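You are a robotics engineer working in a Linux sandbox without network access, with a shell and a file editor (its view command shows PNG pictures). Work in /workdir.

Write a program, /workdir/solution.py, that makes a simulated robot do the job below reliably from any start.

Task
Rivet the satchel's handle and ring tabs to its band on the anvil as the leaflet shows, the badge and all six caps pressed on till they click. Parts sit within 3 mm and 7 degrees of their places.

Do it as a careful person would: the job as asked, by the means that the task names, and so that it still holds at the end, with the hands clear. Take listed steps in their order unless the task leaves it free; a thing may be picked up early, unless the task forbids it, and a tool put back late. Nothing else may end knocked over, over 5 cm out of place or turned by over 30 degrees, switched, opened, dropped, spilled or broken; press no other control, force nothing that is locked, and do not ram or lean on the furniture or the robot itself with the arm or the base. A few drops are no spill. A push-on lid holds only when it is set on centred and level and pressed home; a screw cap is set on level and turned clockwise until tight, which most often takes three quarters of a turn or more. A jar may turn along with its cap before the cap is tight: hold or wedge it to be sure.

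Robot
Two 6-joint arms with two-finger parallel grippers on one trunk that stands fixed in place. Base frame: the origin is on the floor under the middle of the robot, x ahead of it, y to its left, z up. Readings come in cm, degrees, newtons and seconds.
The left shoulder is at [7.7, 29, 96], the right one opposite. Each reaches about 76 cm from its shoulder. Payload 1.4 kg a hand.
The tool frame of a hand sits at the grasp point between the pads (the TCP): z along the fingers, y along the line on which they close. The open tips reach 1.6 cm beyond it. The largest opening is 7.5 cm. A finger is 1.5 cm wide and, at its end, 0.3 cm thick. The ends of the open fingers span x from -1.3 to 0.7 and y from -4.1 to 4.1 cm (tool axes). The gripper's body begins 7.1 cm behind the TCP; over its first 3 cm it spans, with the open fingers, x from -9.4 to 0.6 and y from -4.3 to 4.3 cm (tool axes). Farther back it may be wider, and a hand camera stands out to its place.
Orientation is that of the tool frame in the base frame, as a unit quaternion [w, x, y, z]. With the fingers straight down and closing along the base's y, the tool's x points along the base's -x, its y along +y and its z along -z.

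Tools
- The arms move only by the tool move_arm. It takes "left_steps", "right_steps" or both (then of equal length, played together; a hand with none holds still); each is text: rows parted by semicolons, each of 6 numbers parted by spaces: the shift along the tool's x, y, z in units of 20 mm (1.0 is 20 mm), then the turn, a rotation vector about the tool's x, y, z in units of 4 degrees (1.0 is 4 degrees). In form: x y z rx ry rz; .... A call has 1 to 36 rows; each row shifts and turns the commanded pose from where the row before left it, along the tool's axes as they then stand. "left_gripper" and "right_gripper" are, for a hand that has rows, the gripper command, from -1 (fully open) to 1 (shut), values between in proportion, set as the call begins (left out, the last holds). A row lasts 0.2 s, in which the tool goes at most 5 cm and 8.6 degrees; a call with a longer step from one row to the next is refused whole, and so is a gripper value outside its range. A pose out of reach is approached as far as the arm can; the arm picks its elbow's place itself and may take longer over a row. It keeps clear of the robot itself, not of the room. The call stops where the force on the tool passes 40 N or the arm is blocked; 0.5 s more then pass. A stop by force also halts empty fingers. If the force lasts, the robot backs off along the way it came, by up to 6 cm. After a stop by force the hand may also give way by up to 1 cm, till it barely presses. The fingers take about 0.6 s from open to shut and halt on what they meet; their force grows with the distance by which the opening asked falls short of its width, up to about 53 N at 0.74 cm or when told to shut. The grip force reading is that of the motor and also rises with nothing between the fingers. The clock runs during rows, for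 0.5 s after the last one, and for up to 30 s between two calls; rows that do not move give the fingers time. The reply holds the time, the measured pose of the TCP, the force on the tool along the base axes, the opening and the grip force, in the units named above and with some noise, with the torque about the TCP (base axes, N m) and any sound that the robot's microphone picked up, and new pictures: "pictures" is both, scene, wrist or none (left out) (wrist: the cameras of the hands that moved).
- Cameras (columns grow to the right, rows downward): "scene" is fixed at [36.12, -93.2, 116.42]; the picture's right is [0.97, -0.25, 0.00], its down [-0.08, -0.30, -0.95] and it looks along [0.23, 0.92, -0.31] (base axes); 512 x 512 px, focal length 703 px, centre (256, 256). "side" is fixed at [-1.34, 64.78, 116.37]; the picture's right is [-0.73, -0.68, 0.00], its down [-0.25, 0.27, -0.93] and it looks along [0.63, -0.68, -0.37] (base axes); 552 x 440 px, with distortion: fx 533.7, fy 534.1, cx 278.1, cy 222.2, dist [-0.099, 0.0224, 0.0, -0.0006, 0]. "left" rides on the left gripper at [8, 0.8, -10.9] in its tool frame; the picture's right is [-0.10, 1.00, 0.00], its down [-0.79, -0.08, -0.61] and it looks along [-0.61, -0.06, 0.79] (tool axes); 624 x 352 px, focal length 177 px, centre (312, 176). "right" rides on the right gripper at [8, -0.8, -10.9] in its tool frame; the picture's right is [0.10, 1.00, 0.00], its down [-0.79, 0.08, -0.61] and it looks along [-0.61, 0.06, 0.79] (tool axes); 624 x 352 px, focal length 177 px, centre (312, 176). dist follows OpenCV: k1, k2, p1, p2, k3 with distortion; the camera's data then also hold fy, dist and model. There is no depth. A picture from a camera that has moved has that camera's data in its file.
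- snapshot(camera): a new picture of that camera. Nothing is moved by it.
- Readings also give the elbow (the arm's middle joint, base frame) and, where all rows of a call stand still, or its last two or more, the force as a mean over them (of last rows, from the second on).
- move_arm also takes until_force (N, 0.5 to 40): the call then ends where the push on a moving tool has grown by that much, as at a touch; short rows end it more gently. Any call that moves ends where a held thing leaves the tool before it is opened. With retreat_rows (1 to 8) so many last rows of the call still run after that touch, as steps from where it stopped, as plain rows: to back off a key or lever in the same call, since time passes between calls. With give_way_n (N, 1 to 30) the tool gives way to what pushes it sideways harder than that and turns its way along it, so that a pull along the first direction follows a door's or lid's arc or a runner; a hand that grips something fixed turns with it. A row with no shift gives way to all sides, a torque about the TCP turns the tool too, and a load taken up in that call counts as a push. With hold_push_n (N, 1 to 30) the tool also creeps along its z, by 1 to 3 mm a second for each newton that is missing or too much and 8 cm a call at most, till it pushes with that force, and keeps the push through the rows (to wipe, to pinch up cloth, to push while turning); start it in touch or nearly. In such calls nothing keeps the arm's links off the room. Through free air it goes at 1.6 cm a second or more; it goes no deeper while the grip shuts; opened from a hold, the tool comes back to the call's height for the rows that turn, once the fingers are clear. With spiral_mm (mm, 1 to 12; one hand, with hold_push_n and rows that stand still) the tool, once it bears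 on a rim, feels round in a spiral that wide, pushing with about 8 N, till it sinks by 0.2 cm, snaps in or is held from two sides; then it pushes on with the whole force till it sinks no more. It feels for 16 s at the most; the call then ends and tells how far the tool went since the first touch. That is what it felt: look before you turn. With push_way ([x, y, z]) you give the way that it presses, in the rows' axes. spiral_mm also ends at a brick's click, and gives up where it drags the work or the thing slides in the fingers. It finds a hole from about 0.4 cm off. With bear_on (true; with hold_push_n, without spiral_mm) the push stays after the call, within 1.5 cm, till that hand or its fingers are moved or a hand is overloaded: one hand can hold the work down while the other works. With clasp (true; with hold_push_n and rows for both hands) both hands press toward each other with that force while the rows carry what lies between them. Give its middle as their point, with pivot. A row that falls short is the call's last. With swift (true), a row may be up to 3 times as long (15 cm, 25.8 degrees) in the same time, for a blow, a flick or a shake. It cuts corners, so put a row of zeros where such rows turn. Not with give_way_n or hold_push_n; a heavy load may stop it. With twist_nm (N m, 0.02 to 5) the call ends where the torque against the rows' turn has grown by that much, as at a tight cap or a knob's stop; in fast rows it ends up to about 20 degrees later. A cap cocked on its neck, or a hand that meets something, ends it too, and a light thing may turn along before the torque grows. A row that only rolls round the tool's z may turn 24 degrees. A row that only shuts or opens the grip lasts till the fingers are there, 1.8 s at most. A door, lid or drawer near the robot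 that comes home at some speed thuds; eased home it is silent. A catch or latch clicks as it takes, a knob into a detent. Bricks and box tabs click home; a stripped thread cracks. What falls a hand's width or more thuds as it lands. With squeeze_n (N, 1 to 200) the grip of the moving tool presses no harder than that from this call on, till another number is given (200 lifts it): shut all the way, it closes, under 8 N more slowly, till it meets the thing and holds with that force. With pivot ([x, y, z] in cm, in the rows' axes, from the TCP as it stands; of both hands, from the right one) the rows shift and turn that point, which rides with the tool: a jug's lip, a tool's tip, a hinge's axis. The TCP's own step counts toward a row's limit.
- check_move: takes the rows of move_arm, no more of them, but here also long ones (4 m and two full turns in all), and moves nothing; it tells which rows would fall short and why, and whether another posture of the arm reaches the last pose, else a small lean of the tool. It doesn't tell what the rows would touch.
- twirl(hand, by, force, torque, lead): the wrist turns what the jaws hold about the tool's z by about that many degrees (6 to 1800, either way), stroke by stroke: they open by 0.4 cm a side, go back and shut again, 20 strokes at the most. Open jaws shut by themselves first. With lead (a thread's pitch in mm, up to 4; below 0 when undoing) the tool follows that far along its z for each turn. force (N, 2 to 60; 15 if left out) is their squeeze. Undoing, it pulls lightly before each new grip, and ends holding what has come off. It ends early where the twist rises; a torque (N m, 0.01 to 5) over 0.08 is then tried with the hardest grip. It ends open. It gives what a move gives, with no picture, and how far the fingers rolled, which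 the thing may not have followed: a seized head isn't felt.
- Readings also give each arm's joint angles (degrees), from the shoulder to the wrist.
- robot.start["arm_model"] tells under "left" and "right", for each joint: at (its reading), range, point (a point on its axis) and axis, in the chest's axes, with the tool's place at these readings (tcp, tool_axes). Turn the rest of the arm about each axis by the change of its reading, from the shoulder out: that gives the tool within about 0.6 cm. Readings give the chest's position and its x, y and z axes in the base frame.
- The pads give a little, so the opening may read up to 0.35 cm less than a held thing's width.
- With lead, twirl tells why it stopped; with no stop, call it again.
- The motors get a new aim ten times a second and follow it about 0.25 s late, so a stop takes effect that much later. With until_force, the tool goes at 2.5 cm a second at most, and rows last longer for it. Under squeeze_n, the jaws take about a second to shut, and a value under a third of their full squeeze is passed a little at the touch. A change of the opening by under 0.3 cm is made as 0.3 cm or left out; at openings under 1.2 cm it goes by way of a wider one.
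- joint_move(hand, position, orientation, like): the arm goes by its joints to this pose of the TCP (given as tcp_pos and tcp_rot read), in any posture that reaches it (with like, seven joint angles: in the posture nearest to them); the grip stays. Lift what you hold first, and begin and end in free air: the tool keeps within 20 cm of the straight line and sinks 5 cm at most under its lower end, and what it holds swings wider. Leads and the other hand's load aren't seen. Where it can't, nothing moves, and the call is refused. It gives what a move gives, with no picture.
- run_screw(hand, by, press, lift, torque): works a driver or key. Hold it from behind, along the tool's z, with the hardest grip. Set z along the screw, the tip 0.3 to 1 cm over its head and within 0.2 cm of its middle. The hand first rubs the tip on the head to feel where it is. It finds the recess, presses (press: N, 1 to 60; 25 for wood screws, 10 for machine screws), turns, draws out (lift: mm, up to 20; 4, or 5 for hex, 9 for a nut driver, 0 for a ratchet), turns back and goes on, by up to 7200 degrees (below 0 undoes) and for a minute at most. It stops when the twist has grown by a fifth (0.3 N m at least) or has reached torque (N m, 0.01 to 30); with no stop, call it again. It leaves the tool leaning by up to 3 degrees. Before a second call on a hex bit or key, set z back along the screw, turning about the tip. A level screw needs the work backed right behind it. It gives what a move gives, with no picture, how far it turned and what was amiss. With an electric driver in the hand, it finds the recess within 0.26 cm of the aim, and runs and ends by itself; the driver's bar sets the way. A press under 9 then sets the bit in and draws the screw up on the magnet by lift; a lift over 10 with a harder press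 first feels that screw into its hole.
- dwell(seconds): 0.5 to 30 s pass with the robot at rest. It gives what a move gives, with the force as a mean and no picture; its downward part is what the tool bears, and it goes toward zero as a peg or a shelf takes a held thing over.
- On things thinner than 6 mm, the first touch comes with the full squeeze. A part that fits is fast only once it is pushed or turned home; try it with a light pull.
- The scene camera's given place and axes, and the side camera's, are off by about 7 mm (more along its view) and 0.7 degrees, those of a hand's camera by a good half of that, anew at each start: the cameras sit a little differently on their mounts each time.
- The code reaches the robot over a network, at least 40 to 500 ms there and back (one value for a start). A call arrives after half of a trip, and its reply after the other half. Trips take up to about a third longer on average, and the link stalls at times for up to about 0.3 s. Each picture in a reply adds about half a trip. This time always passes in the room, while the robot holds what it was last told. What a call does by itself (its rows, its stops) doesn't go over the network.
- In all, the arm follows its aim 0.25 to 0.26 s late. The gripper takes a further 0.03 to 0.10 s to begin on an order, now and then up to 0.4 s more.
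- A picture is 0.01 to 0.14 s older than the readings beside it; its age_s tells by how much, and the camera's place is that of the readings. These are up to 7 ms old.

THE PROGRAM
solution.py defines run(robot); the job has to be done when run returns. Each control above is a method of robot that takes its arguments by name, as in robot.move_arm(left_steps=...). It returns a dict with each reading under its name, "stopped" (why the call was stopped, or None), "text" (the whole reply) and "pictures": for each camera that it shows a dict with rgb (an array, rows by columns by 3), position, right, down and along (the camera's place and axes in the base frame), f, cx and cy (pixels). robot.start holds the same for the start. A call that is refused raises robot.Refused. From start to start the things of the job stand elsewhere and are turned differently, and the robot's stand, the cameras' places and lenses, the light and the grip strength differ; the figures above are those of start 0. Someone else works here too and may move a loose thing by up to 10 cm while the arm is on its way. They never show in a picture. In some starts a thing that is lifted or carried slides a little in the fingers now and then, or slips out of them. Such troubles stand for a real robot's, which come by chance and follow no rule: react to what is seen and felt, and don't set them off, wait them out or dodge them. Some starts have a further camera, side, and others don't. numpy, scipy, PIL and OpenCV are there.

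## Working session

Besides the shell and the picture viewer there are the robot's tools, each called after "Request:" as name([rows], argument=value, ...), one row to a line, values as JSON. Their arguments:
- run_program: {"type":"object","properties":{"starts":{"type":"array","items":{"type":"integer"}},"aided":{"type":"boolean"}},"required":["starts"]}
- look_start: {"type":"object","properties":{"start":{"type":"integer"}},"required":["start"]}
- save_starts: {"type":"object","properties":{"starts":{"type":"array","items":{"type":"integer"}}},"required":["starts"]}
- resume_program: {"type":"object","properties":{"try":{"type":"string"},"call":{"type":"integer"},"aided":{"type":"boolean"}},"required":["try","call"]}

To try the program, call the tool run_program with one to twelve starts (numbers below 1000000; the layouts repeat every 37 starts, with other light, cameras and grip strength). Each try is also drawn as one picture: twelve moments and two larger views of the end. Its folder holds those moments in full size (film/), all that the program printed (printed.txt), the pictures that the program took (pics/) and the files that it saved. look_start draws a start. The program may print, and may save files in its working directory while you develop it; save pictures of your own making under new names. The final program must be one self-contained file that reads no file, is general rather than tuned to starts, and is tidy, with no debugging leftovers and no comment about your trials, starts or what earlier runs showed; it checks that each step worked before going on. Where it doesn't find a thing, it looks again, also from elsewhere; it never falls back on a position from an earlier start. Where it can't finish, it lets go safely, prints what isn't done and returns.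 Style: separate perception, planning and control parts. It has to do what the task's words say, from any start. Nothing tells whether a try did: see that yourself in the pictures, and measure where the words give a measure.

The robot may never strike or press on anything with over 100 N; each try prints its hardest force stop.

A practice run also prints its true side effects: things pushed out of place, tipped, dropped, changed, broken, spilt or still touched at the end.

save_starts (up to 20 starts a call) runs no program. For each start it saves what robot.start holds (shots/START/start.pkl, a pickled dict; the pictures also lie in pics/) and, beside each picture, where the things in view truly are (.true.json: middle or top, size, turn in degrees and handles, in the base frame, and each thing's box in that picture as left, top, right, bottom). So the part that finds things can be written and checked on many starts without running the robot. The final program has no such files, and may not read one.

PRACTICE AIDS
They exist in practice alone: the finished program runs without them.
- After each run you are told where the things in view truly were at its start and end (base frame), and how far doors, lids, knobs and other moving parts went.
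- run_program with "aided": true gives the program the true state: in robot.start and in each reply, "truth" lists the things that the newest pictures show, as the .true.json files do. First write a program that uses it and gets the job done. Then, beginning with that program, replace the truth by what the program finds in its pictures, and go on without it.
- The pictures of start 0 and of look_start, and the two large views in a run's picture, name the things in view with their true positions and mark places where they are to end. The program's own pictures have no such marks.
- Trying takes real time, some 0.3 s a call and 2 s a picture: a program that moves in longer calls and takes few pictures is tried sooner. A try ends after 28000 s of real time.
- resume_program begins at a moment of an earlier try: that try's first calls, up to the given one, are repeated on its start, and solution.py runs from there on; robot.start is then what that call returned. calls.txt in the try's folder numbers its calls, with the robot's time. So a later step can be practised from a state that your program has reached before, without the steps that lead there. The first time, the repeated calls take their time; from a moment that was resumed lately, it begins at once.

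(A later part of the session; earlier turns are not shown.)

View /workdir/tmp/a.png

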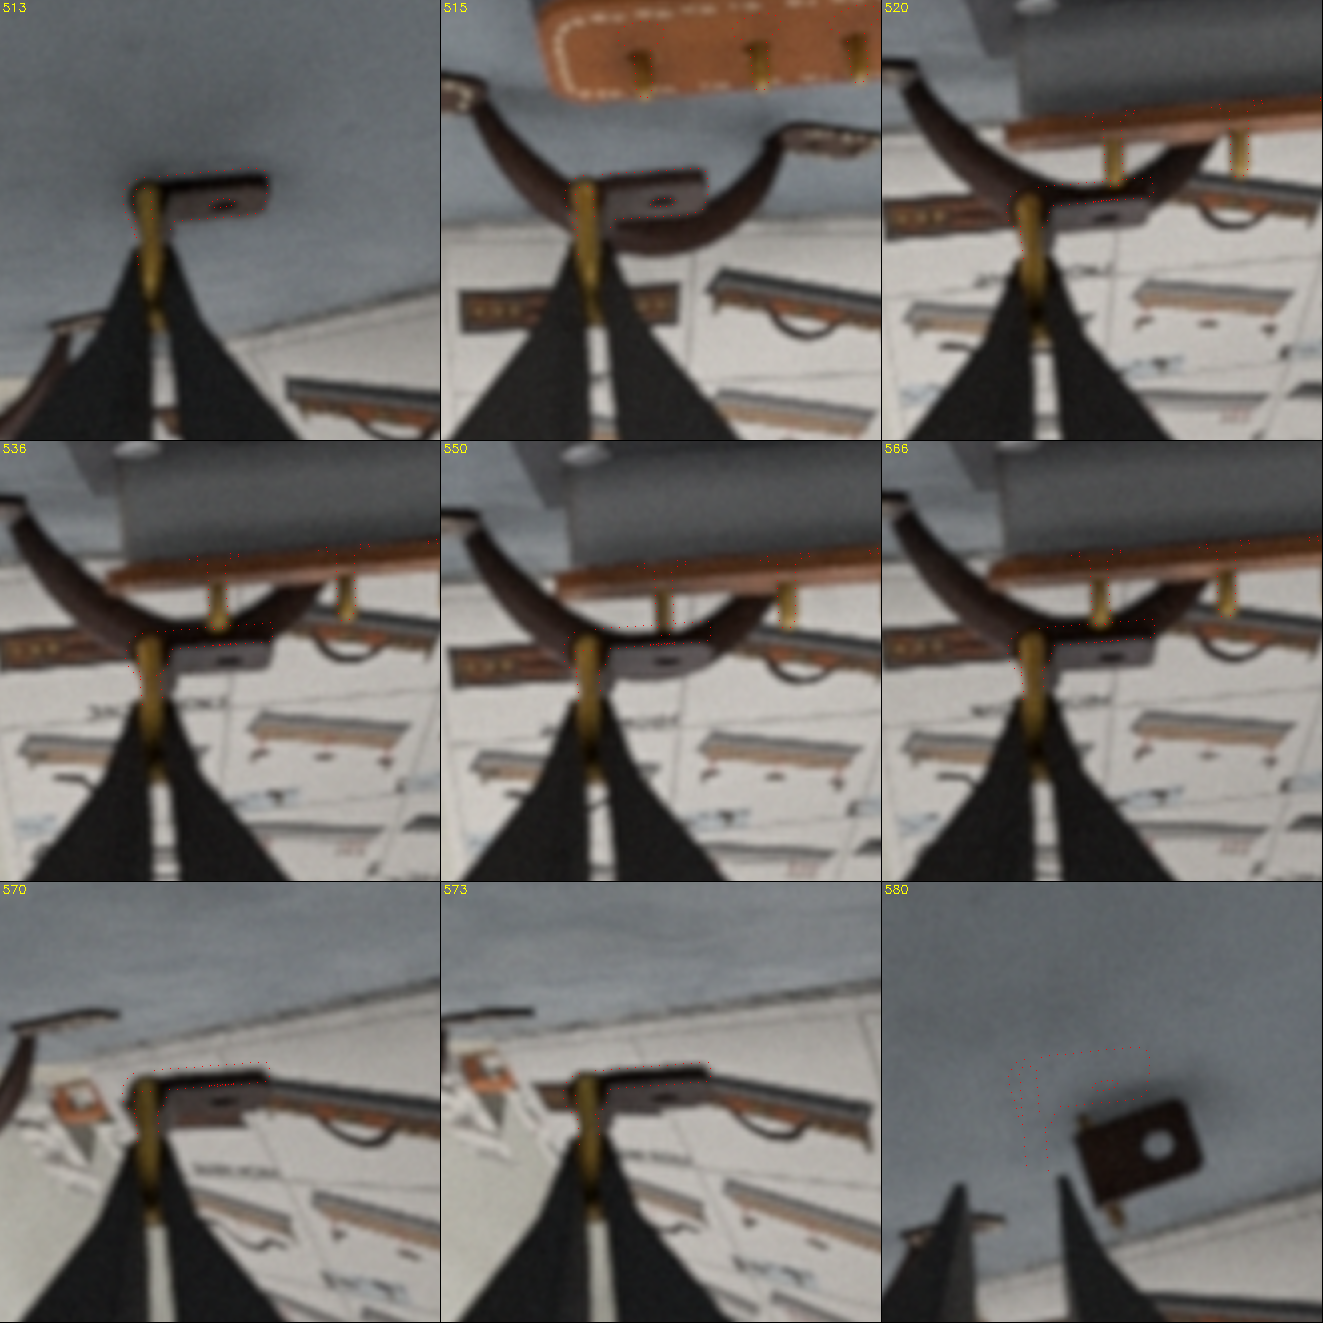

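```bash
cd /workdir && cat src/23_find.py
```

```text
def ramp(values, low, high):
    return np.clip((values - low) / (high - low), 0, 1)


# How much colours, given by their channels, look like a material, from 0 to 1.
MATERIALS = {
    "light": lambda c: ramp(c("grey"), 0, 1.1),
    "gold": lambda c: ramp(c("gold"), 0.08, 0.3),
    "brown": lambda c: ramp(c("gold"), -0.04, -0.15) * ramp(c("grey"), 0.75, 0.55) * ramp(c("red"), 0.03, 0.1),
    "orange": lambda c: ramp(c("red"), 0.16, 0.22) * ramp(c("grey"), 0.45, 0.65),
    "wood": lambda c: ramp(abs(c("red") - 0.13), 0.1, 0.04) * ramp(c("gold"), -0.15, -0.05),
    "green": lambda c: ramp(c("red"), 0.0, -0.12) * ramp(c("gold"), 0.05, 0.2),
    "grey": lambda c: ramp(abs(c("red")), 0.07, 0.03) * ramp(c("grey"), 0.5, 0.75),
}


class Plan:
    """Looks down on the table: the views are laid out on a level of the bench, in cells of a fixed size."""

    def __init__(self, views, bench, screens=(), cell=0.2, low=(-27, -38), high=(30, 54)):
        self.views, self.bench, self.screens, self.cell, self.mosaics = views, bench, screens, cell, {}
        self.grid = np.stack(np.meshgrid(*(np.arange(a, b, cell) for a, b in zip(low, high))), -1)

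    def mosaic(self, material, height):
        """How much each cell looks like the material. Near views count most, and those hardly in
        which a screen may hide the cell."""
        if (material, height) not in self.mosaics:
            points = apply(self.bench, np.dstack([self.grid, np.full(self.grid.shape[:2], height)]))
            total = weights = 0
            for view in self.views:
                pixels, trust = view.project(points), np.full_like(view.clear, 30)
                for body in self.screens:
                    for piece in body.shape.solids:
                        fill(trust, view.project(apply(body.pose, piece.corners)))
                weight = sample(view.clear * trust, pixels, cv2.INTER_NEAREST) * norm(points - view.camera[:3, 3]) ** -3.0
                total = total + weight * MATERIALS[material](functools.partial(channel, view.values("rgb", pixels)))
                weights = weights + weight
            self.mosaics[material, height] = (total / np.maximum(weights, 1e-9)).astype(np.float32)
        return self.mosaics[material, height]

    def is_ours(self, place):
        """Whether a small part at this place belongs to the job, and not to the one beside it."""
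        x, y, _ = apply(inverse(self.bench), place)
        return x > -23 and y < 33

    def peaks(self, material, height, least):
        """The places at this height that look more like the material than those round them, the best first."""
        likeness = cv2.GaussianBlur(self.mosaic(material, height), (0, 0), 0.8)
        tops = (likeness == cv2.dilate(likeness, np.ones((7, 7)))) & (likeness > least)
        cells = self.grid[tops][np.argsort(-likeness[tops])]
        return apply(self.bench, prism(cells, height))

    def kernel(self, yaw, inside, reach):
        """A patch turned by yaw that averages over the cells where inside(along, across) holds."""
        ticks = np.arange(-int(reach / self.cell), int(reach / self.cell) + 1) * self.cell
        turned = (ticks + 1j * ticks[:, None]) * np.exp(-1j * np.radians(yaw))
        patch = inside(turned.real, turned.imag).astype(np.float32)
        return patch / patch.sum()

    def search(self, shape, level, count, known, stands=()):
        """The best (score, pose) pairs for a shape on this level, beside the known bodies and over the stands."""
        terms, yaws, reach = PATTERNS[shape]
        best, best_yaws = -np.inf, 0
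        for yaw in yaws:
            scores = sum(weight * cv2.filter2D(self.mosaic(material, level + height), -1, self.kernel(yaw, inside, reach),
                                               borderType=cv2.BORDER_REPLICATE) for weight, material, height, inside in terms)
            best, best_yaws = np.maximum(best, scores), np.where(scores > best, yaw, best_yaws)
        taken = np.zeros(self.grid.shape[:2], np.uint8)
        for body in known:
            for piece in body.shape.solids:
                corners = apply(inverse(self.bench) @ body.pose, piece.corners)
                fill(taken, (corners[:, :2] - self.grid[0, 0]) / self.cell)
        best, found = best - cv2.dilate(taken, np.ones((9, 9))), []
        for stand in stands:
            best -= norm(self.grid - apply(inverse(self.bench), stand.place)[:2]) > stand.shape.radius
        for _ in range(count):
            cell = np.unravel_index(best.argmax(), best.shape)
            found.append((best[cell], self.bench @ pose((*self.grid[cell], level), best_yaws[cell] * Z)))
            best[norm(self.grid - self.grid[cell]) < 2.5] = -np.inf
        return found


def box(half_length, half_width, x=0.0, y=0.0):
    return lambda along, across: (abs(along - x) < half_length) & (abs(across - y) < half_width)


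def rim(inner, outer):
    return lambda along, across: box(*outer)(along, across) & ~box(*inner)(along, across)


def mirrored(inside):
    return lambda along, across: inside(abs(along), abs(across))


def round_posts(inner, outer):
    def inside(along, across):
        distance = np.hypot(abs(along[..., None] - POST_PLACES).min(-1), across)
        return (inner <= distance) & (distance < outer)
    return inside


# What each kind of thing looks like from above: its terms, each a weight, a material, a height
# and a region; the yaws at which it may stand; and how far the terms reach.
PATTERNS = {
    ANVIL: ([(1, "light", 2.6, box(13.5, 0.9)), (-2, "light", 0.8, rim((14.2, 1.3), (15, 2.9))),
             (1, "light", 0.8, rim((15.3, 3.3), (16.3, 4.3)))], np.arange(20, 161, 2), 17),
    BLOCK: ([(1, "wood", 1.2, box(5.8, 7.8)), (-1, "wood", 1.2, rim((6.3, 8.3), (8, 10)))], np.arange(0, 180, 3), 13),
    BAND: ([(1, "orange", 0.3, box(14, 1.8)), (-1, "orange", 0.3, rim((14.4, 2.2), (15.6, 3.2)))],
           np.arange(-90, 90, 2), 16),
    STRIP: ([(-1, "light", 0.15, round_posts(0, 0.25)), (1, "light", 0.15, round_posts(0.45, 1.0)),
             (0.4, "grey", 0.15, box(13, 1.2)), (-0.3, "grey", 0.15, mirrored(box(8, 0.3, 0, 1.9)))],
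            np.arange(-90, 90, 1.5), 14),
    HANDLE: ([(0.7, "brown", 0.3, mirrored(box(2.2, 1.0, 8.2))), (0.3, "brown", 4.6, box(2, 0.6)),
              (-0.7, "brown", 0.3, mirrored(lambda a, b: (a > 7) & rim((10.9, 1.5), (11.8, 2.4))(a, b)))],
             np.arange(0, 180, 3), 12.5),
    TAB: ([(0.6, "brown", 0.3, box(0.9, 0.9, 0.1)), (0.3, "gold", 2.7, box(0.2, 0.7, 1.6)),
           (0.3, "gold", 1.4, lambda a, b: box(0.2, 0.2, 1.6, 1.35)(a, abs(b))),
           (-0.6, "brown", 0.3, lambda a, b: (a < 0.8) & rim((1.2, 1.3), (1.8, 1.9))(a, b))], np.arange(0, 360, 10), 2.7),
    BADGE: ([(0.5, "green", 0.75, box(0.55, 0.25)), (0.5, "gold", 0.6, mirrored(box(0.3, 0.35, 1.4))),
             (-0.5, "gold", 0.6, rim((2.1, 1.1), (2.5, 1.7)))], np.arange(0, 180, 7.5), 3.1),
}


FLAT = (1, 1, 0, 0, 0, 4)  # the spread of a thing that stands on a known level


def refine(body, views, blockers=(), reaches=(3, 2, 1.5), fewest=8):
    """Fits the body's pose to its outlines; returns the share of them that was found in place."""
    for reach in reaches:
        sightings = [trace(view, body, reach, blockers) for view in views]
        adjust(sightings, [body], tolerance=reach / 2.5)
    return match_of(sightings, fewest)


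def refine_from(starts, body, views, blockers, spread, enough=0.75):
    """Fits the body's pose from each of the starts until one matches well; keeps the best."""
    best = (-1, None)
    for start in starts:
        body.pose = start
        body.expect(spread)
        best = max(best, (refine(body, views, blockers, (4, 3, 2, 1.5, 1.5)), body.pose), key=lambda pair: pair[0])
        if best[0] > enough:
            break
    body.pose = best[1]
    return best[0]


def likely_poses(body, views, blockers, poses, axes, count=3):
    """Yields those of the poses, each shifted by up to 1.2 cm along two axes, that suit the views best."""
    shifts = np.array(list(itertools.product(np.arange(-12, 13) / 10, repeat=2))) @ axes
    scores, shown = np.zeros((2, len(poses), len(shifts)))
    for view in views:
        placed = outer_frame(view, body)
        inward = inverse(view.camera) @ placed @ inverse(body.pose)
        offsets = shifts @ inward[:3, :3].T
        for look, points, _, normals in outline_samples(view, body, blockers, spacing=2 + body.shape.radius / 4):
            steps = normals * np.maximum(0.06 * view.scale(apply(placed, points)), 1)[:, None]
            for k, each in enumerate(poses):
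                pixels = view.pixels(apply(inward @ each, points) + offsets[:, None])
                inside, outside = (view.values(look.channel, pixels + k * steps, look.stitched) for k in (-1, 1))
                clear = sample(view.clear, pixels, cv2.INTER_NEAREST)
                scores[k] += np.sum(np.sqrt(ramp(contrast(look, inside, outside), 0.02, 0.3)) * clear, 1)
                shown[k] += clear.sum(1)
    scores = scores / np.maximum(shown, 0.7 * shown.max() + 1) - 0.03 * norm(shifts)
    for _ in range(count):
        k, j = np.unravel_index(scores.argmax(), scores.shape)
        scores[max(k - 2, 0):k + 3, norm(shifts - shifts[j]) < 0.35] = -np.inf
        yield shifted(poses[k], shifts[j])


def refit(body, match_at, poses, axes, views, blockers, doubt):
    """Fits the body's pose from where it was, or from a likely pose if that matches better by
    more than the doubt; returns the match."""
    start = body.pose
    fits = [(match_at(start), body.pose)]
    if fits[0][0] < 1 - doubt:
        body.pose = start
        fits += [(match_at(each), body.pose) for each in list(likely_poses(body, views[:2], blockers, poses, axes))]
    match, body.pose = max(fits, key=lambda fit: fit[0] + doubt * (fit is fits[0]))
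    body.fits = [round(float(f[0]), 2) for f in fits]  #D
    return match


def doubles(body, others):
    """Whether a post or cap has been fitted onto another brass part."""
    def overlaps(other):
        if other.shape in ROUND:
            return norm(other.middle - body.middle) < 0.6
        return other.shape in (TAB, BADGE) and other.shape.distance(apply(inverse(other.pose), [body.middle])) < 0.3

    return body.shape in ROUND and any(overlaps(other) for other in others if other is not body and other.holder is None)


def refind(body, views, blockers):
    """Fits the pose of a standing part anew, also if it has been nudged; returns how well that matches."""
    spins = body.shape in ROUND and tilt_of(body.pose) % 140 < 40
    sweep = 0 if spins else min(50 / body.shape.radius, 20)

    def match_at(start):
        body.pose = start
        body.expect((0.15, 0.15, 0.1 if body.shape in ROUND else 0.02, 0, 0, sweep / 6))
        match = refine(body, views, blockers, (4, 3, 2, 1.5)) * (not doubles(body, blockers))
        return min(match, 0.2 + least_match([trace(view, body, 1.5, blockers) for view in views], body))

    poses = [nudged(body.pose, np.r_[0 * Z, turn * Z]) for turn in np.unique(np.linspace(-sweep, sweep, 15))]
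    return refit(body, match_at, poses, np.array([X, Y]), views, blockers, 0.1)


PINCH = pose((0.1, 0, FINGER_END - 0.6))  # about where the pads hold a part


def track_shutting(body, view, blockers):
    """Fits the pose of a part that the fingers have just pushed into line, and that still stands."""
    if body.shape in ROUND:
        body.expect((0.1, 0.03, 0.06, 1, 2, 0))
    else:
        up = view.fingers[2, :3]
        ahead = unit(np.cross(Y, up))
        body.expect((0.1, 0.05, 0.01, 3 if body.shape in TALL else 0.3, 0.05, 1),
                    frame(PINCH[:3, 3], ahead, np.cross(up, ahead), up))
    refine(body, [view], blockers, (6, 4, 3, 2, 1.5) if body.shape in TALL else (3, 2, 1.5))


def track(body, view, blockers, first):
    """Fits the pose of a held part, also if it has turned between the fingers; it cannot have slid
    far from its first pose without dropping."""
    def slide():
        return apply(body.pose @ inverse(first), PINCH[:3, 3]) - PINCH[:3, 3]

    def match_at(start):
        body.pose = start
        body.expect((0.1, 0.03, 0.06, 1, 2, 0) if body.shape in ROUND else
                    (0.04, 0.02, 0.02, 1.5 if body.shape in TALL else 0.3, 1.5, 0.3), None if body.shape in ROUND else PINCH)
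        return refine(body, [view], blockers, (3, 2, 1.5)) - 0.3 * max(norm(slide()) - 0.3, 0)

    if body.shape in ROUND:
        start, match = body.pose, match_of([trace(view, body, 1.5, blockers)])
        body.fits = [round(float(match), 2), round(float(match_at(start)), 2)]  #D
        if match_at(start) < max(match + 0.3, 0.75):
            body.pose = start
        return
    turns = np.linspace(-1, 1, 21) * min(130 / body.shape.radius, 30)
    poses = [PINCH @ pose(turn=turn * Y) @ inverse(PINCH) @ shifted(body.pose, -slide()) for turn in turns]
    refit(body, match_at, poses, 0.6 * np.array([X, Z]), [view], blockers, 0.25)


def best_views(views, place, blockers, count, radius=0.55):
    """The views that show most of a small thing at this place, and largest."""
    probes = place + radius * np.array([X, -X, Y, -Y, Z, 0 * Z])
    merits = [np.mean(view.shows(probes) & ~hidden(view, probes, blockers)) ** 3 * view.scale(place)
              if view.shows(place) else 0 for view in views]
    return [views[i] for i in np.argsort(merits)[::-1][:count] if merits[i] > 0.3 * max(merits)]


BORE_PROBES = np.array([prism(circle(0.42), 0), prism(circle(0.1), 0)])


def silhouette(view, body):
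    """The pixels round a small body, and how much of each it covers."""
    middle = apply(body.pose, body.shape.middle)
    half = int(min(1.25 * view.scale(middle) * norm(view.rays(view.project(middle))) + 3, 60))
    corner = np.round(view.project(middle)) - half
    drawn = np.zeros((8 * half, 8 * half), np.uint8)
    for piece in body.shape.solids:
        fill(drawn, (view.project(apply(body.pose, piece.corners)) - corner + 0.5) * 4 - 0.5, 255)
    drawn = cv2.resize(drawn.astype(np.float32) / 255, None, None, 0.25, 0.25, cv2.INTER_AREA)
    return np.dstack(np.meshgrid(*[np.arange(2 * half)] * 2)) + corner, cv2.GaussianBlur(drawn, (0, 0), 0.8)


def bore_shows(view, cap):
    """How well a view should show a cap's bore, from 0 to 1."""
    facing = -unit(view.camera[:3, 3] - cap.place) @ cap.pose[:3, 2]
    return ramp(facing, 0.3, 0.55) * ramp(view.scale(cap.place), 6, 12) * view.shows(apply(cap.pose, BORE_PROBES)).all()


def bore_darkness(view, cap, shift):
    """How much darker than most of the rim round it a cap's bore is."""
    rim, bore = view.values("grey", view.project(apply(cap.pose, BORE_PROBES)) + shift)
    return 1 - bore.min() / max(np.percentile(rim, 20), 0.05)


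def open_pixels(view, place, level, blockers):
    """The mask of a view's pixels that have nothing in front of a small part on this level, and not the floor behind it."""
    pixels = np.argwhere(view.clear)[:, ::-1]
    pixels = pixels[norm(pixels - view.project(place)) < 2.5 * view.scale(place)]
    pixels = pixels[apply(inverse(view.eye.bench), view.on_level(pixels, TABLE))[:, 0] > TABLE_FRONT + 0.4]
    mask, origin, rays = np.zeros_like(view.clear), view.camera[:3, 3], unit(view.rays(pixels))
    if len(pixels):
        depths = np.minimum(norm(place - origin) - 0.3, (level + 0.3 - origin[2]) / np.minimum(rays[:, 2], -1e-3))
        mask[pixels[:, 1], pixels[:, 0]] = ~hidden(view, origin + rays * depths[:, None], blockers, 0.06)
    return mask


def gold_match(body, masks, play=0.25):
    """How well a gold body explains the gold round it, from about 1 down, in views that are given
    with the masks of their open pixels; each view may be off by the play."""
    misfit = total = 1e-6
    evidence = 0
    for view, mask in masks.items():
        pixels, drawn = silhouette(view, body)
        near, shift = cv2.dilate(drawn, np.ones((5, 5))) > 0.02, np.zeros(2)
        limit = play * view.scale(body.place)
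        for step in (1, 1, 0):
            usable = sample(mask, pixels + shift) * near
            gold = ramp(view.values("gold", pixels + shift), 0.05, 0.43)
            seen, modelled = (np.tensordot(usable * each + 1e-9, pixels) / np.sum(usable * each + 1e-9)
                              for each in (gold, drawn))
            shift = np.clip(shift + step * (seen - modelled), -limit, limit)
        misfit, total = misfit + np.sum(usable * (gold - drawn) ** 2), total + np.sum(usable * drawn ** 2)
        sharpness = body.shape is CAP and bore_shows(view, body)
        if sharpness:
            evidence += sharpness * np.clip(0.6 * (bore_darkness(view, body, shift) - 0.1 - 0.16 * sharpness), -0.08, 0.12)
    return 1 - misfit / total + np.clip(evidence, -0.15, 0.15)


# Each way that a post or cap can rest: the turn of its axis from upright, the height of its
# origin, and the point of its axis that looks like its middle.
RESTS = [(POST, 0, 0.0, 0.45), (POST, 106, 0.53, 0.5), (CAP, 0, 0.0, 0.45), (CAP, 90, 0.6, 0.45),
         (CAP, 180, 0.95, 0.45)]


def identify(place, level, views, blockers, rests=RESTS):
    """The post or cap, resting on this level, that best explains the gold at this place."""
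    best, masks = (-np.inf, None), {view: open_pixels(view, place, level, blockers) for view in views}
    for shape, tilt, height, middle in rests:
        options = []
        for yaw in np.arange(0, 360, 22.5) if tilt % 180 else [0]:
            guess = pose(turn=yaw * Z) @ pose(turn=tilt * Y)
            guess[:3, 3] = *(place - middle * guess[:3, 2])[:2], level + height
            options.append(Body(shape, guess, (1, 1, 0.03, 0, 0, 20 * (tilt % 180 > 0))))
        body = max(options, key=lambda option: gold_match(option, masks))
        refine(body, views, blockers, (2, 1.5, 1.5))
        best = max(best, (gold_match(body, masks) - 0.015 * (tilt > 0), body), key=lambda pair: pair[0])
    return best


def badge_likeness(badge, views):
    """How green a badge's face is and how brassy its back, in the views that show them; from 0 to 1."""
    total, weights = 0, 0.01
    for view in views:
        facing = unit(view.camera[:3, 3] - badge.middle) @ badge.pose[:3, 2]
        probes = apply(badge.pose, prism(circle(1, count=8) * (0.6, 0.2), 0.56 * (facing > 0)))
        colours = functools.partial(channel, view.values("rgb", view.project(probes)))
        green, gold = MATERIALS["green"](colours), MATERIALS["gold"](colours)
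        total += facing ** 2 * np.mean(green if facing > 0 else gold * (1 - green))
        weights += facing ** 2
    return total / weights


def identify_badge(flat, views, blockers):
    """The badge, on its pins, its edge or its face, that best explains the views over this level pose."""
    views, options = best_views(views, flat[:3, 3] + 0.5 * Z, blockers, 5), [(0, flat)]
    for roll in (19, -19, 90, -90, 180) if len(views) > 1 else ():
        badge = Body(OUTLINED_BADGE, flat)
        starts = [flat @ shifted(resting(BADGE, pose(turn=roll * X)), rise * Z) for rise in (0, 0.45)]
        match = refine_from(starts, badge, views, blockers, (1, 1, 0.3, 8, 8, 8), 0.88)
        options.append((match + 0.7 * badge_likeness(badge, views) - 0.55, badge.pose))
        print('     roll', roll, badge.place, 'tilt %.0f match %.2f like %.2f' % (tilt_of(badge.pose), match, badge_likeness(badge, views)))  #D
    score, best = max(options, key=lambda pair: pair[0])
    return score, Body(BADGE, best @ pose(turn=180 * (best[2, 1] < 0) * Z))  # always rolled the same way round


def identify_tab(guess, views, blockers):
    """The ring tab near this guess that best explains the views, and how well it does."""
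    tab, views = Body(TAB, guess, FLAT), best_views(views, guess[:3, 3] + Z, blockers, 8, 1.3)
    match = refine(tab, views, blockers, (4, 3, 2), 15) if views else 0
    if 0.35 < match < 0.75:
        match = refine_from([tab.pose @ pose(turn=yaw * Z) for yaw in (0, -20, 20)], tab, views, blockers, FLAT)
    twins = [other for other in blockers if other.shape is TAB and other.holder is None]
    return match * all(norm(other.middle - tab.middle) > 2 for other in twins), tab


def reidentify(body, views, blockers, supports):
    """What a small part turns out to be in these views, and how well that explains them."""
    lowest, under = apply(body.pose, body.shape.corners)[:, 2].min(), level_at(body.middle, supports)
    level = under if -0.1 < lowest - under < 0.7 else lowest
    if body.shape is BADGE:
        return identify_badge(pose((*body.middle[:2], level), heading(body.pose[:3, 0]) * Z), views, blockers)
    return identify(triangulate(views, np.r_[apply(body.pose, 0.45 * Z)[:2], level + 0.45]), level, views, blockers)


def level_at(place, supports):
    """The height of the top of whatever lies under this place."""
    level = TABLE
    for body in supports:
        inward = inverse(body.pose)
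        for piece in body.shape.solids:
            start, end = apply(inward, [(*place[:2], TABLE + 10), (*place[:2], TABLE)])
            level = max(level, TABLE + 10 * (1 - piece.crossed(start, end[None], 0)[0]))
    return TABLE + ANVIL_PLATE if abs(level - TABLE - 0.58) < 0.05 else level


def find_rivets(plan, supports, blockers, known):
    """The posts and caps that the plan shows besides the known ones; the surest first."""
    options = []
    for height in (0, 1.0, 2.1, 2.85):
        for place in plan.peaks("gold", height + 0.45, 0.22):
            levels = (level_at(place + step, supports) for step in 0.45 * np.array([0 * X, X, -X, Y, -Y]))
            level = next((level for level in levels if abs(level - TABLE - height) < 0.45), None)
            place[2] = (level or 0) + 0.45
            if level is None or not plan.is_ours(place) or any(
                    body.shape.distance(apply(inverse(body.pose), [place])) < 0.35 for body in (*known, *blockers)):
                continue
            seeing = best_views(plan.views, place, blockers, 6)
            if len(seeing) > 1:
                place = triangulate(seeing, place)
                if np.percentile([view.values("gold", view.project(place)) for view in seeing], 30) > 0.14:
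                    options.append(identify(place, level, seeing, blockers))
    found = []
    for score, body in sorted(options, key=lambda pair: -pair[0]):
        if score > 0.45 and all(norm((body.middle - other.middle)[:2]) > 0.95 for other in (*known, *found)):
            body.certainty = score
            found.append(body)
    print('rivets', [describe((b.certainty, b)) for b in found])  #D
    return found


def triangulate(views, place):
    """Moves a place on its level to the middle of the gold that the views show round it."""
    ticks = np.linspace(-0.8, 0.8, 17)
    around = np.dstack([*np.meshgrid(ticks, ticks), np.zeros((17, 17))]).reshape(-1, 3)
    for _ in range(2):
        gold = np.mean([np.clip(view.values("gold", view.project(place + around)), 0, 0.4)
                        for view in views], 0)
        weight = np.maximum(gold - 0.5 * gold.max(), 0) + 1e-9
        place = place + weight @ around / weight.sum()
    return place
```

```bash
cd /workdir && cat src/20_camera.py
```

```text
# =============================================================================================
# Perception
# =============================================================================================

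TABLE, TABLE_FRONT = 74.0, -21.8  # the height of its top, and the x of its edge from the anvil's middle
FINGER_END = 1.6


class Eye:
    """The camera of one hand, and what is known of how its true pose differs from the read one.

    The differences are joint offsets, the joints' sag under the arm's weight, the camera's seat
    on its mount, and a shift of the whole arm.
    """

    SPREAD = np.r_[0.4, 0.8, 0.7, 2, 1.5, 2.5, 0.04, 0.07, 0.3, 0.5, [0.08] * 3, [0.2] * 3, 1, 0.4, 0.4]
    SAG = np.array([0.06, 0.08, 0.3, 0.7])  # degrees per N m

    def __init__(self, hand, start):
        self.hand = hand
        self.kinematics = Kinematics(hand, start["chest position"])
        self.grip = inverse(read_camera(start["pictures"][hand])) @ read_tool(start, hand)  # in the camera's axes
        self.errors = np.zeros(len(self.SPREAD))
        self.lash = np.zeros(6)  # how far the joints trail their motors at present
        self.bench, self.white = pose((45, 0, TABLE)), None  # where to take the table's colour, and the last one

    def bend(self, joints):
        """How far the true joint angles are from the read ones."""
        sag = (self.SAG + self.errors[6:10]) * self.kinematics.loads(joints)[1:5]
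        return self.errors[:6] + np.r_[0, sag, 0]

    def seat(self):
        return inverse(self.grip) @ pose(self.errors[10:13], self.errors[13:16])

    def camera(self, joints, slack=0):
        """The true camera pose, and how it is nudged by each joint and by each of the errors."""
        tool, axes, points = self.kinematics.chain(joints + self.bend(joints) + slack)
        camera = tool @ self.seat()
        by_joint = np.c_[np.radians(np.cross(axes, camera[:3, 3] - points)), axes].T
        by_sag = by_joint[:, 1:5] * self.kinematics.loads(joints)[1:5]
        by_errors = np.c_[by_joint, by_sag, np.kron(np.eye(2), camera[:3, :3]), np.eye(6, 3)]
        return shifted(camera, self.errors[16:]), by_joint, by_errors

    def fingers(self, joints):
        """The true pose of the fingers at these joint readings."""
        tool = self.kinematics.tool(joints + self.bend(joints))
        return shifted(tool @ self.seat() @ self.grip, self.errors[16:])

    def ledge_hides(self, cameras, spots):
        """Whether the ledge of the robot's trunk is between these places of the camera and these spots."""
        x, z = self.kinematics.LEDGE
        sights, edge = spots - cameras, self.kinematics.base + self.errors[16:] + (x + 1.4, 0, z) - cameras
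        return (edge[..., 0] > 0) & (sights[..., 0] * edge[..., 2] > sights[..., 2] * edge[..., 0])

    def joints_for(self, fingers):
        """The joint readings at which the fingers truly have this pose."""
        tool = shifted(fingers, -self.errors[16:]) @ inverse(self.seat() @ self.grip)
        true = self.kinematics.joints(tool)
        return true - self.bend(true - self.errors[:6])


def read_tool(reply, hand):
    turn = Rotation.from_quat(np.roll(reply[hand + "_tcp_rot"], -1))
    return pose(reply[hand + "_tcp_pos"], turn.as_rotvec(degrees=True))


def read_camera(picture):
    axes = np.column_stack([picture["right"], picture["down"], picture["along"]])
    return pose(picture["position"], turn_of(axes))


def hull(points):
    return cv2.convexHull(np.asarray(points, np.float32), returnPoints=False)[:, 0]


def fill(mask, outline, value=1):
    corners = np.round(np.clip(outline, -2000, 2000) * 16).astype(np.int32)
    cv2.fillConvexPoly(mask, corners[hull(outline)], value, shift=4)


def finger_solids(opening):
    """The two fingers in the tool frame, each as a stack of convex pieces."""
    # height above the tip, x of the slanted edge, y of the inner and of the outer face
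    sections = [(0, -0.52, 0.0, 0.27), (2.64, -2.77, 0.07, 0.75), (5, -5.03, 0.27, 1.74),
                (6.4, -9.4, 0.3, 2.1), (8.7, -9.4, 0.3, 2.5)]
    return [np.array([(x, side * (opening / 2 + y), FINGER_END - height)
                      for height, edge, *faces in pair for x in (edge, 0.7) for y in faces])
            for pair in zip(sections, sections[1:]) for side in (-1, 1)]


class View:
    """One picture of a hand camera, white-balanced on the table."""

    SLACK = np.array([0.07, 0.04, 0.06, 0.06, 0.07, 0.07])  # how far the joints may be from the model

    def __init__(self, eye, reply):
        picture = reply["pictures"][eye.hand]
        self.eye = eye
        self.focal = picture["f"]
        self.centre = np.array([picture["cx"], picture["cy"]]) - 0.5
        self.opening = reply[eye.hand + "_grip_width"]
        self.joints = eye.kinematics.joints(read_tool(reply, eye.hand)) + eye.lash
        self.slack = np.zeros(6)
        self.update()
        self.raw = picture["rgb"]
        self.balance()

    def balance(self):
        spots = self.on_level(np.dstack(np.indices(self.raw.shape[:2])[::-1]), TABLE)
        self.clear = self.beside_gripper() * ~self.eye.ledge_hides(self.camera[:3, 3], spots)
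        self.white = self.table_colour()

    def update(self):
        self.camera, self.by_slack, self.by_errors = self.eye.camera(self.joints, self.slack)

    @property
    def fingers(self):
        return self.camera @ self.eye.grip

    def pixels(self, seen):
        """The pixels of points given in the camera's axes."""
        return seen[..., :2] / np.maximum(seen[..., 2:], 0.5) * self.focal + self.centre

    def project(self, points):
        return self.pixels(apply(inverse(self.camera), points))

    def rays(self, pixels):
        flat = (np.asarray(pixels) - self.centre) / self.focal
        return np.concatenate([flat, np.ones_like(flat[..., :1])], -1) @ self.camera[:3, :3].T

    def on_level(self, pixels, level):
        """The points at this height that the pixels show."""
        rays = self.rays(pixels)
        depth = (level - self.camera[2, 3]) / np.minimum(rays[..., 2:], -1e-3)
        return self.camera[:3, 3] + rays * depth

    def scale(self, points):
        """Pixels per cm at these points."""
        return self.focal / np.maximum((points - self.camera[:3, 3]) @ self.camera[:3, 2], 0.5)

    def beside_gripper(self, margin=2):
        mask = np.zeros(self.raw.shape[:2], np.uint8)
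        body = np.array(list(itertools.product((-9.4, 0.7), (-4.6, 4.6), (-6.8, -10.0))))
        for solid in finger_solids(self.opening) + [body]:
            fill(mask, self.pixels(apply(self.eye.grip, solid)))
        return 1 - cv2.dilate(mask, np.ones((2 * margin + 1,) * 2, np.uint8))

    def table_colour(self):
        """The commonest greyish colour where the table should be."""
        rows, columns = np.nonzero(self.clear[::4, ::4])
        spots = apply(inverse(self.eye.bench), self.on_level(np.c_[columns, rows] * 4.0, TABLE))
        colours = self.raw[rows * 4, columns * 4].astype(np.float32) + 1
        tint = np.log(colours[:, 2] / colours[:, 0])
        keep = np.all(abs(spots - 5 * Y) < (21, 35, np.inf), 1) & (abs(tint - 0.12) < 0.2) & (colours[:, 1] > 55)
        if keep.sum() < 50:
            return np.full(3, 130, np.float32) if self.eye.white is None else self.eye.white
        self.eye.white = np.median(colours[keep], 0)
        return self.eye.white

    def plain(self):
        """The picture without thin light lines, such as stitches."""
        return cv2.morphologyEx(self.raw, cv2.MORPH_OPEN, cv2.getStructuringElement(cv2.MORPH_ELLIPSE, (5, 5)))

    def values(self, name, pixels, stitched=False):
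        return channel(sample(self.plain if stitched else self.raw, pixels) / self.white, name)

    def shows(self, points):
        return sample(self.clear, self.project(points), cv2.INTER_NEAREST) > 0


def channel(colours, name):
    """White-balanced colours as "rgb", "grey", "red", "gold" or "brass"; the table is 1 or 0.
    Gold tells the metal from leather best, and brass puts its outline most truly."""
    red, green, blue = np.moveaxis(colours, -1, 0)
    if name == "grey":
        return (red + green + blue) / 3
    if name == "red":
        return (red - green) / (red + green + 0.15)
    if name == "gold":
        return 2 * ((green - blue) / (green + blue + 0.15) - 1.2 * channel(colours, "red"))
    if name == "brass":
        return (1.5 * green - 0.5 * red - blue) / (channel(colours, "grey") + 0.25)
    return colours


def sample(image, pixels, method=cv2.INTER_LINEAR):
    """The image's values at pixels of any array shape; zero outside it."""
    flat = np.asarray(pixels, np.float32).reshape(-1, 2)
    padded = np.resize(flat, (len(flat) // 512 + 1, 512, 2)) if len(flat) else np.zeros((1, 1, 2), np.float32)
    values = cv2.remap(image, padded, None, method).reshape(-1, *image.shape[2:])
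    return values[:len(flat)].reshape(np.shape(pixels)[:-1] + image.shape[2:])


class Body:
    """A rigid thing: its shape, its pose, and how far that may be from a first guess."""

    def __init__(self, shape, guess, spread=(0,) * 6):
        self.shape = shape
        self.pose = guess.copy()
        self.holder = None  # the eye of the hand that holds it; the pose is then in the tool frame
        self.berth = None  # where it last stood as a loose part
        self.sunk = -np.inf  # the level in its own frame under which a recess hides it
        self.certainty = np.inf  # how well a small part matched, until it has been looked at closely
        self.expect(spread)

    def expect(self, spread, about=None):
        """Takes the pose as the guess; the spread is along and round the axes of this frame, if one is given."""
        about = pose(self.place) if about is None else about
        lever = np.radians(np.cross(about[:3, 3] - self.place, np.eye(3)))
        moves = np.kron(np.eye(2), about[:3, :3].T) @ np.block([[np.eye(3), lever], [np.zeros((3, 3)), np.eye(3)]])
        self.guess, self.weights = self.pose.copy(), moves.T @ np.diag(np.maximum(spread, 1e-4) ** -2.0) @ moves

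    @property
    def place(self):
        return self.pose[:3, 3]

    @property
    def middle(self):
        return apply(self.pose, self.shape.middle)

    @property
    def top(self):
        return apply(self.pose, self.shape.outermost)[:, 2].max()


class Sighting:
    """Where points of a body were found in a view, each measured along one picture direction;
    the noise of those that were not found is infinite."""

    def __init__(self, view, body, points, directions, pixels, noise):
        self.view, self.body, self.points, self.directions = view, body, points, directions
        self.offsets = np.sum(directions * pixels, 1)
        self.noise = np.broadcast_to(noise, len(points))

    def linearise(self):
        """The misfit in pixels and its slopes by nudges of the camera and of the body."""
        view, body = self.view, self.body
        outer = view.fingers if body.holder is view.eye else np.eye(4)
        world = apply(outer @ body.pose, self.points)
        seen = apply(inverse(view.camera), world)
        misfit = np.sum(self.directions * view.pixels(seen), 1) - self.offsets
        depth = np.maximum(seen[:, 2:], 0.5)
        along = -np.sum(self.directions * seen[:, :2], 1, keepdims=True) / depth
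        slope = (np.c_[self.directions, along] * view.focal / depth) @ view.camera[:3, :3].T
        by_camera = -np.c_[slope, np.radians(np.cross(world - view.camera[:3, 3], slope))]
        slope = slope @ outer[:3, :3]
        by_body = np.c_[slope, np.radians(np.cross(self.points @ body.pose[:3, :3].T, slope))]
        return misfit, by_camera * (body.holder is not view.eye), by_body

    def hits(self):
        """Which of the points were found where the body's pose puts them."""
        return np.isfinite(self.noise) & (abs(self.linearise()[0]) < 1)


def adjust(sightings, bodies=(), views=(), eyes=(), tolerance=1.0, rounds=2):
    """Moves the given bodies, views and eyes to fit the sightings."""
    slots, size = {}, 0
    for item in (*bodies, *views, *eyes):
        width = len(Eye.SPREAD) if item in eyes else 6
        slots[item], size = np.arange(size, size + width), size + width
    prior = block_diag(*(body.weights for body in bodies), *[np.diag(View.SLACK ** -2.0)] * len(views),
                       *[np.diag(Eye.SPREAD ** -2.0)] * len(eyes))
    for _ in range(rounds):
        normal = prior.copy()
        gradient = prior @ np.concatenate([twist_between(b.guess, b.pose) for b in bodies]
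                                          + [v.slack for v in views] + [e.errors for e in eyes])
        for sighting in sightings:
            view = sighting.view
            misfit, by_camera, by_body = sighting.linearise()
            blocks = [(slots[item], slope) for item, slope in (
                (sighting.body, by_body), (view, by_camera @ view.by_slack),
                (view.eye, by_camera @ view.by_errors)) if item in slots]
            if blocks:
                index, slope = np.concatenate([b[0] for b in blocks]), np.hstack([b[1] for b in blocks])
                weight = sighting.noise ** -2.0 / (1 + (misfit / tolerance) ** 2)
                normal[np.ix_(index, index)] += slope.T @ (slope * weight[:, None])
                gradient[index] += slope.T @ (weight * misfit)
        step = -np.linalg.solve(normal, gradient)
        for body in bodies:
            body.pose = nudged(body.pose, step[slots[body]])
        for eye in eyes:
            eye.errors = eye.errors + step[slots[eye]]
        for view in views:
            view.slack = view.slack + step[slots[view]]
            view.update()


def gold_spots(view):
    """The middles of the gold patches that are about as big as a post or a cap."""
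    gold = cv2.GaussianBlur(channel(view.raw / view.white, "gold"), (0, 0), 0.9)
    count, labels, boxes, _ = cv2.connectedComponentsWithStats((gold > 0.14).astype(np.uint8))
    spots = []
    for label in range(1, count):
        left, top, width, height, area = boxes[label]
        if area < 5 or max(width, height) > 60 or min(left, top) < 2:
            continue
        window = np.s_[top - 2:top + height + 2, left - 2:left + width + 2]
        if view.clear[window].shape != (height + 4, width + 4) or not view.clear[window].all():
            continue
        patch = gold[window] * (labels[window] == label)
        weight = np.clip(patch / patch.max() * 2.5 - 0.5, 0, 1)
        rows, columns = np.indices(weight.shape)
        pixel = np.array([np.sum(weight * columns), np.sum(weight * rows)]) / weight.sum()
        pixel += [left - 2, top - 2]
        place = view.on_level(pixel, TABLE + 0.5)
        area = weight.sum() / view.scale(place) ** 2 / norm(view.rays(pixel))
        if patch.max() > 0.2 and 0.35 < area < 2.0 and 12 < place[0] < 82 and abs(place[1]) < 60:
            spots.append(pixel)
    return np.reshape(spots, (-1, 2))


def match_patterns(seen, known, reach):
    """Pairs points of two plane patterns that differ by a small shift, turn and scale."""
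    seen, known = seen[:, 0] + 1j * seen[:, 1], known[:, 0] + 1j * known[:, 1]
    best, pairs = 0, []
    for a, b in zip(*np.nonzero(abs(seen[:, None] - known) < reach)):
        for scale, turn in itertools.product((0.92, 1, 1.08), np.radians(np.linspace(-1.2, 1.2, 7) * reach)):
            gaps = abs(((seen - seen[a]) * scale * np.exp(1j * turn) + known[b])[:, None] - known)
            score = np.exp(-(gaps.min(1) / 1.2) ** 2).sum()
            if score > best:
                best = score
                pairs = [(i, j) for i, j in enumerate(gaps.argmin(1))
                         if gaps[i, j] < 1.5 and gaps[:, j].argmin() == i]
    return pairs if len(pairs) >= 3 else []


def calibrate_on_spots(views):
    """Finds the eyes' errors from how the small gold parts line up between views."""
    def sight(view, body, pixel):
        return Sighting(view, body, np.zeros((2, 3)), np.eye(2), np.array([pixel] * 2), 0.5)

    marks, sightings, done = [], [], []
    for view in views:
        view.update()
        pixels = gold_spots(view)
        known = sum(other.eye is view.eye for other in done)
        done.append(view)
        eyes = list({other.eye: 0 for other in done})
        pairs = []
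        if marks and len(pixels):
            pairs = match_patterns(view.on_level(pixels, TABLE + 0.5), np.array([m.place for m in marks]),
                                   8.0 if known < 2 else 3.0)
        if pairs:
            adjust(sightings + [sight(view, marks[j], pixels[i]) for i, j in pairs], marks, done, eyes, 4.0, 4)
        for pixel in pixels:
            gaps = [norm(view.project(mark.place) - pixel) for mark in marks]
            if not gaps or min(gaps) > 3 + 0.4 * view.scale(view.on_level(pixel, TABLE)):
                marks.append(Body(None, pose(view.on_level(pixel, TABLE + 0.45)), (5, 5, 0.3, 0, 0, 0)))
                gaps.append(0)
            sightings.append(sight(view, marks[np.argmin(gaps)], pixel))
        adjust(sightings, marks, done, eyes, 1.0, 2)
    adjust(sightings, marks, done, eyes, 0.7, 4)
    return marks, sightings
```

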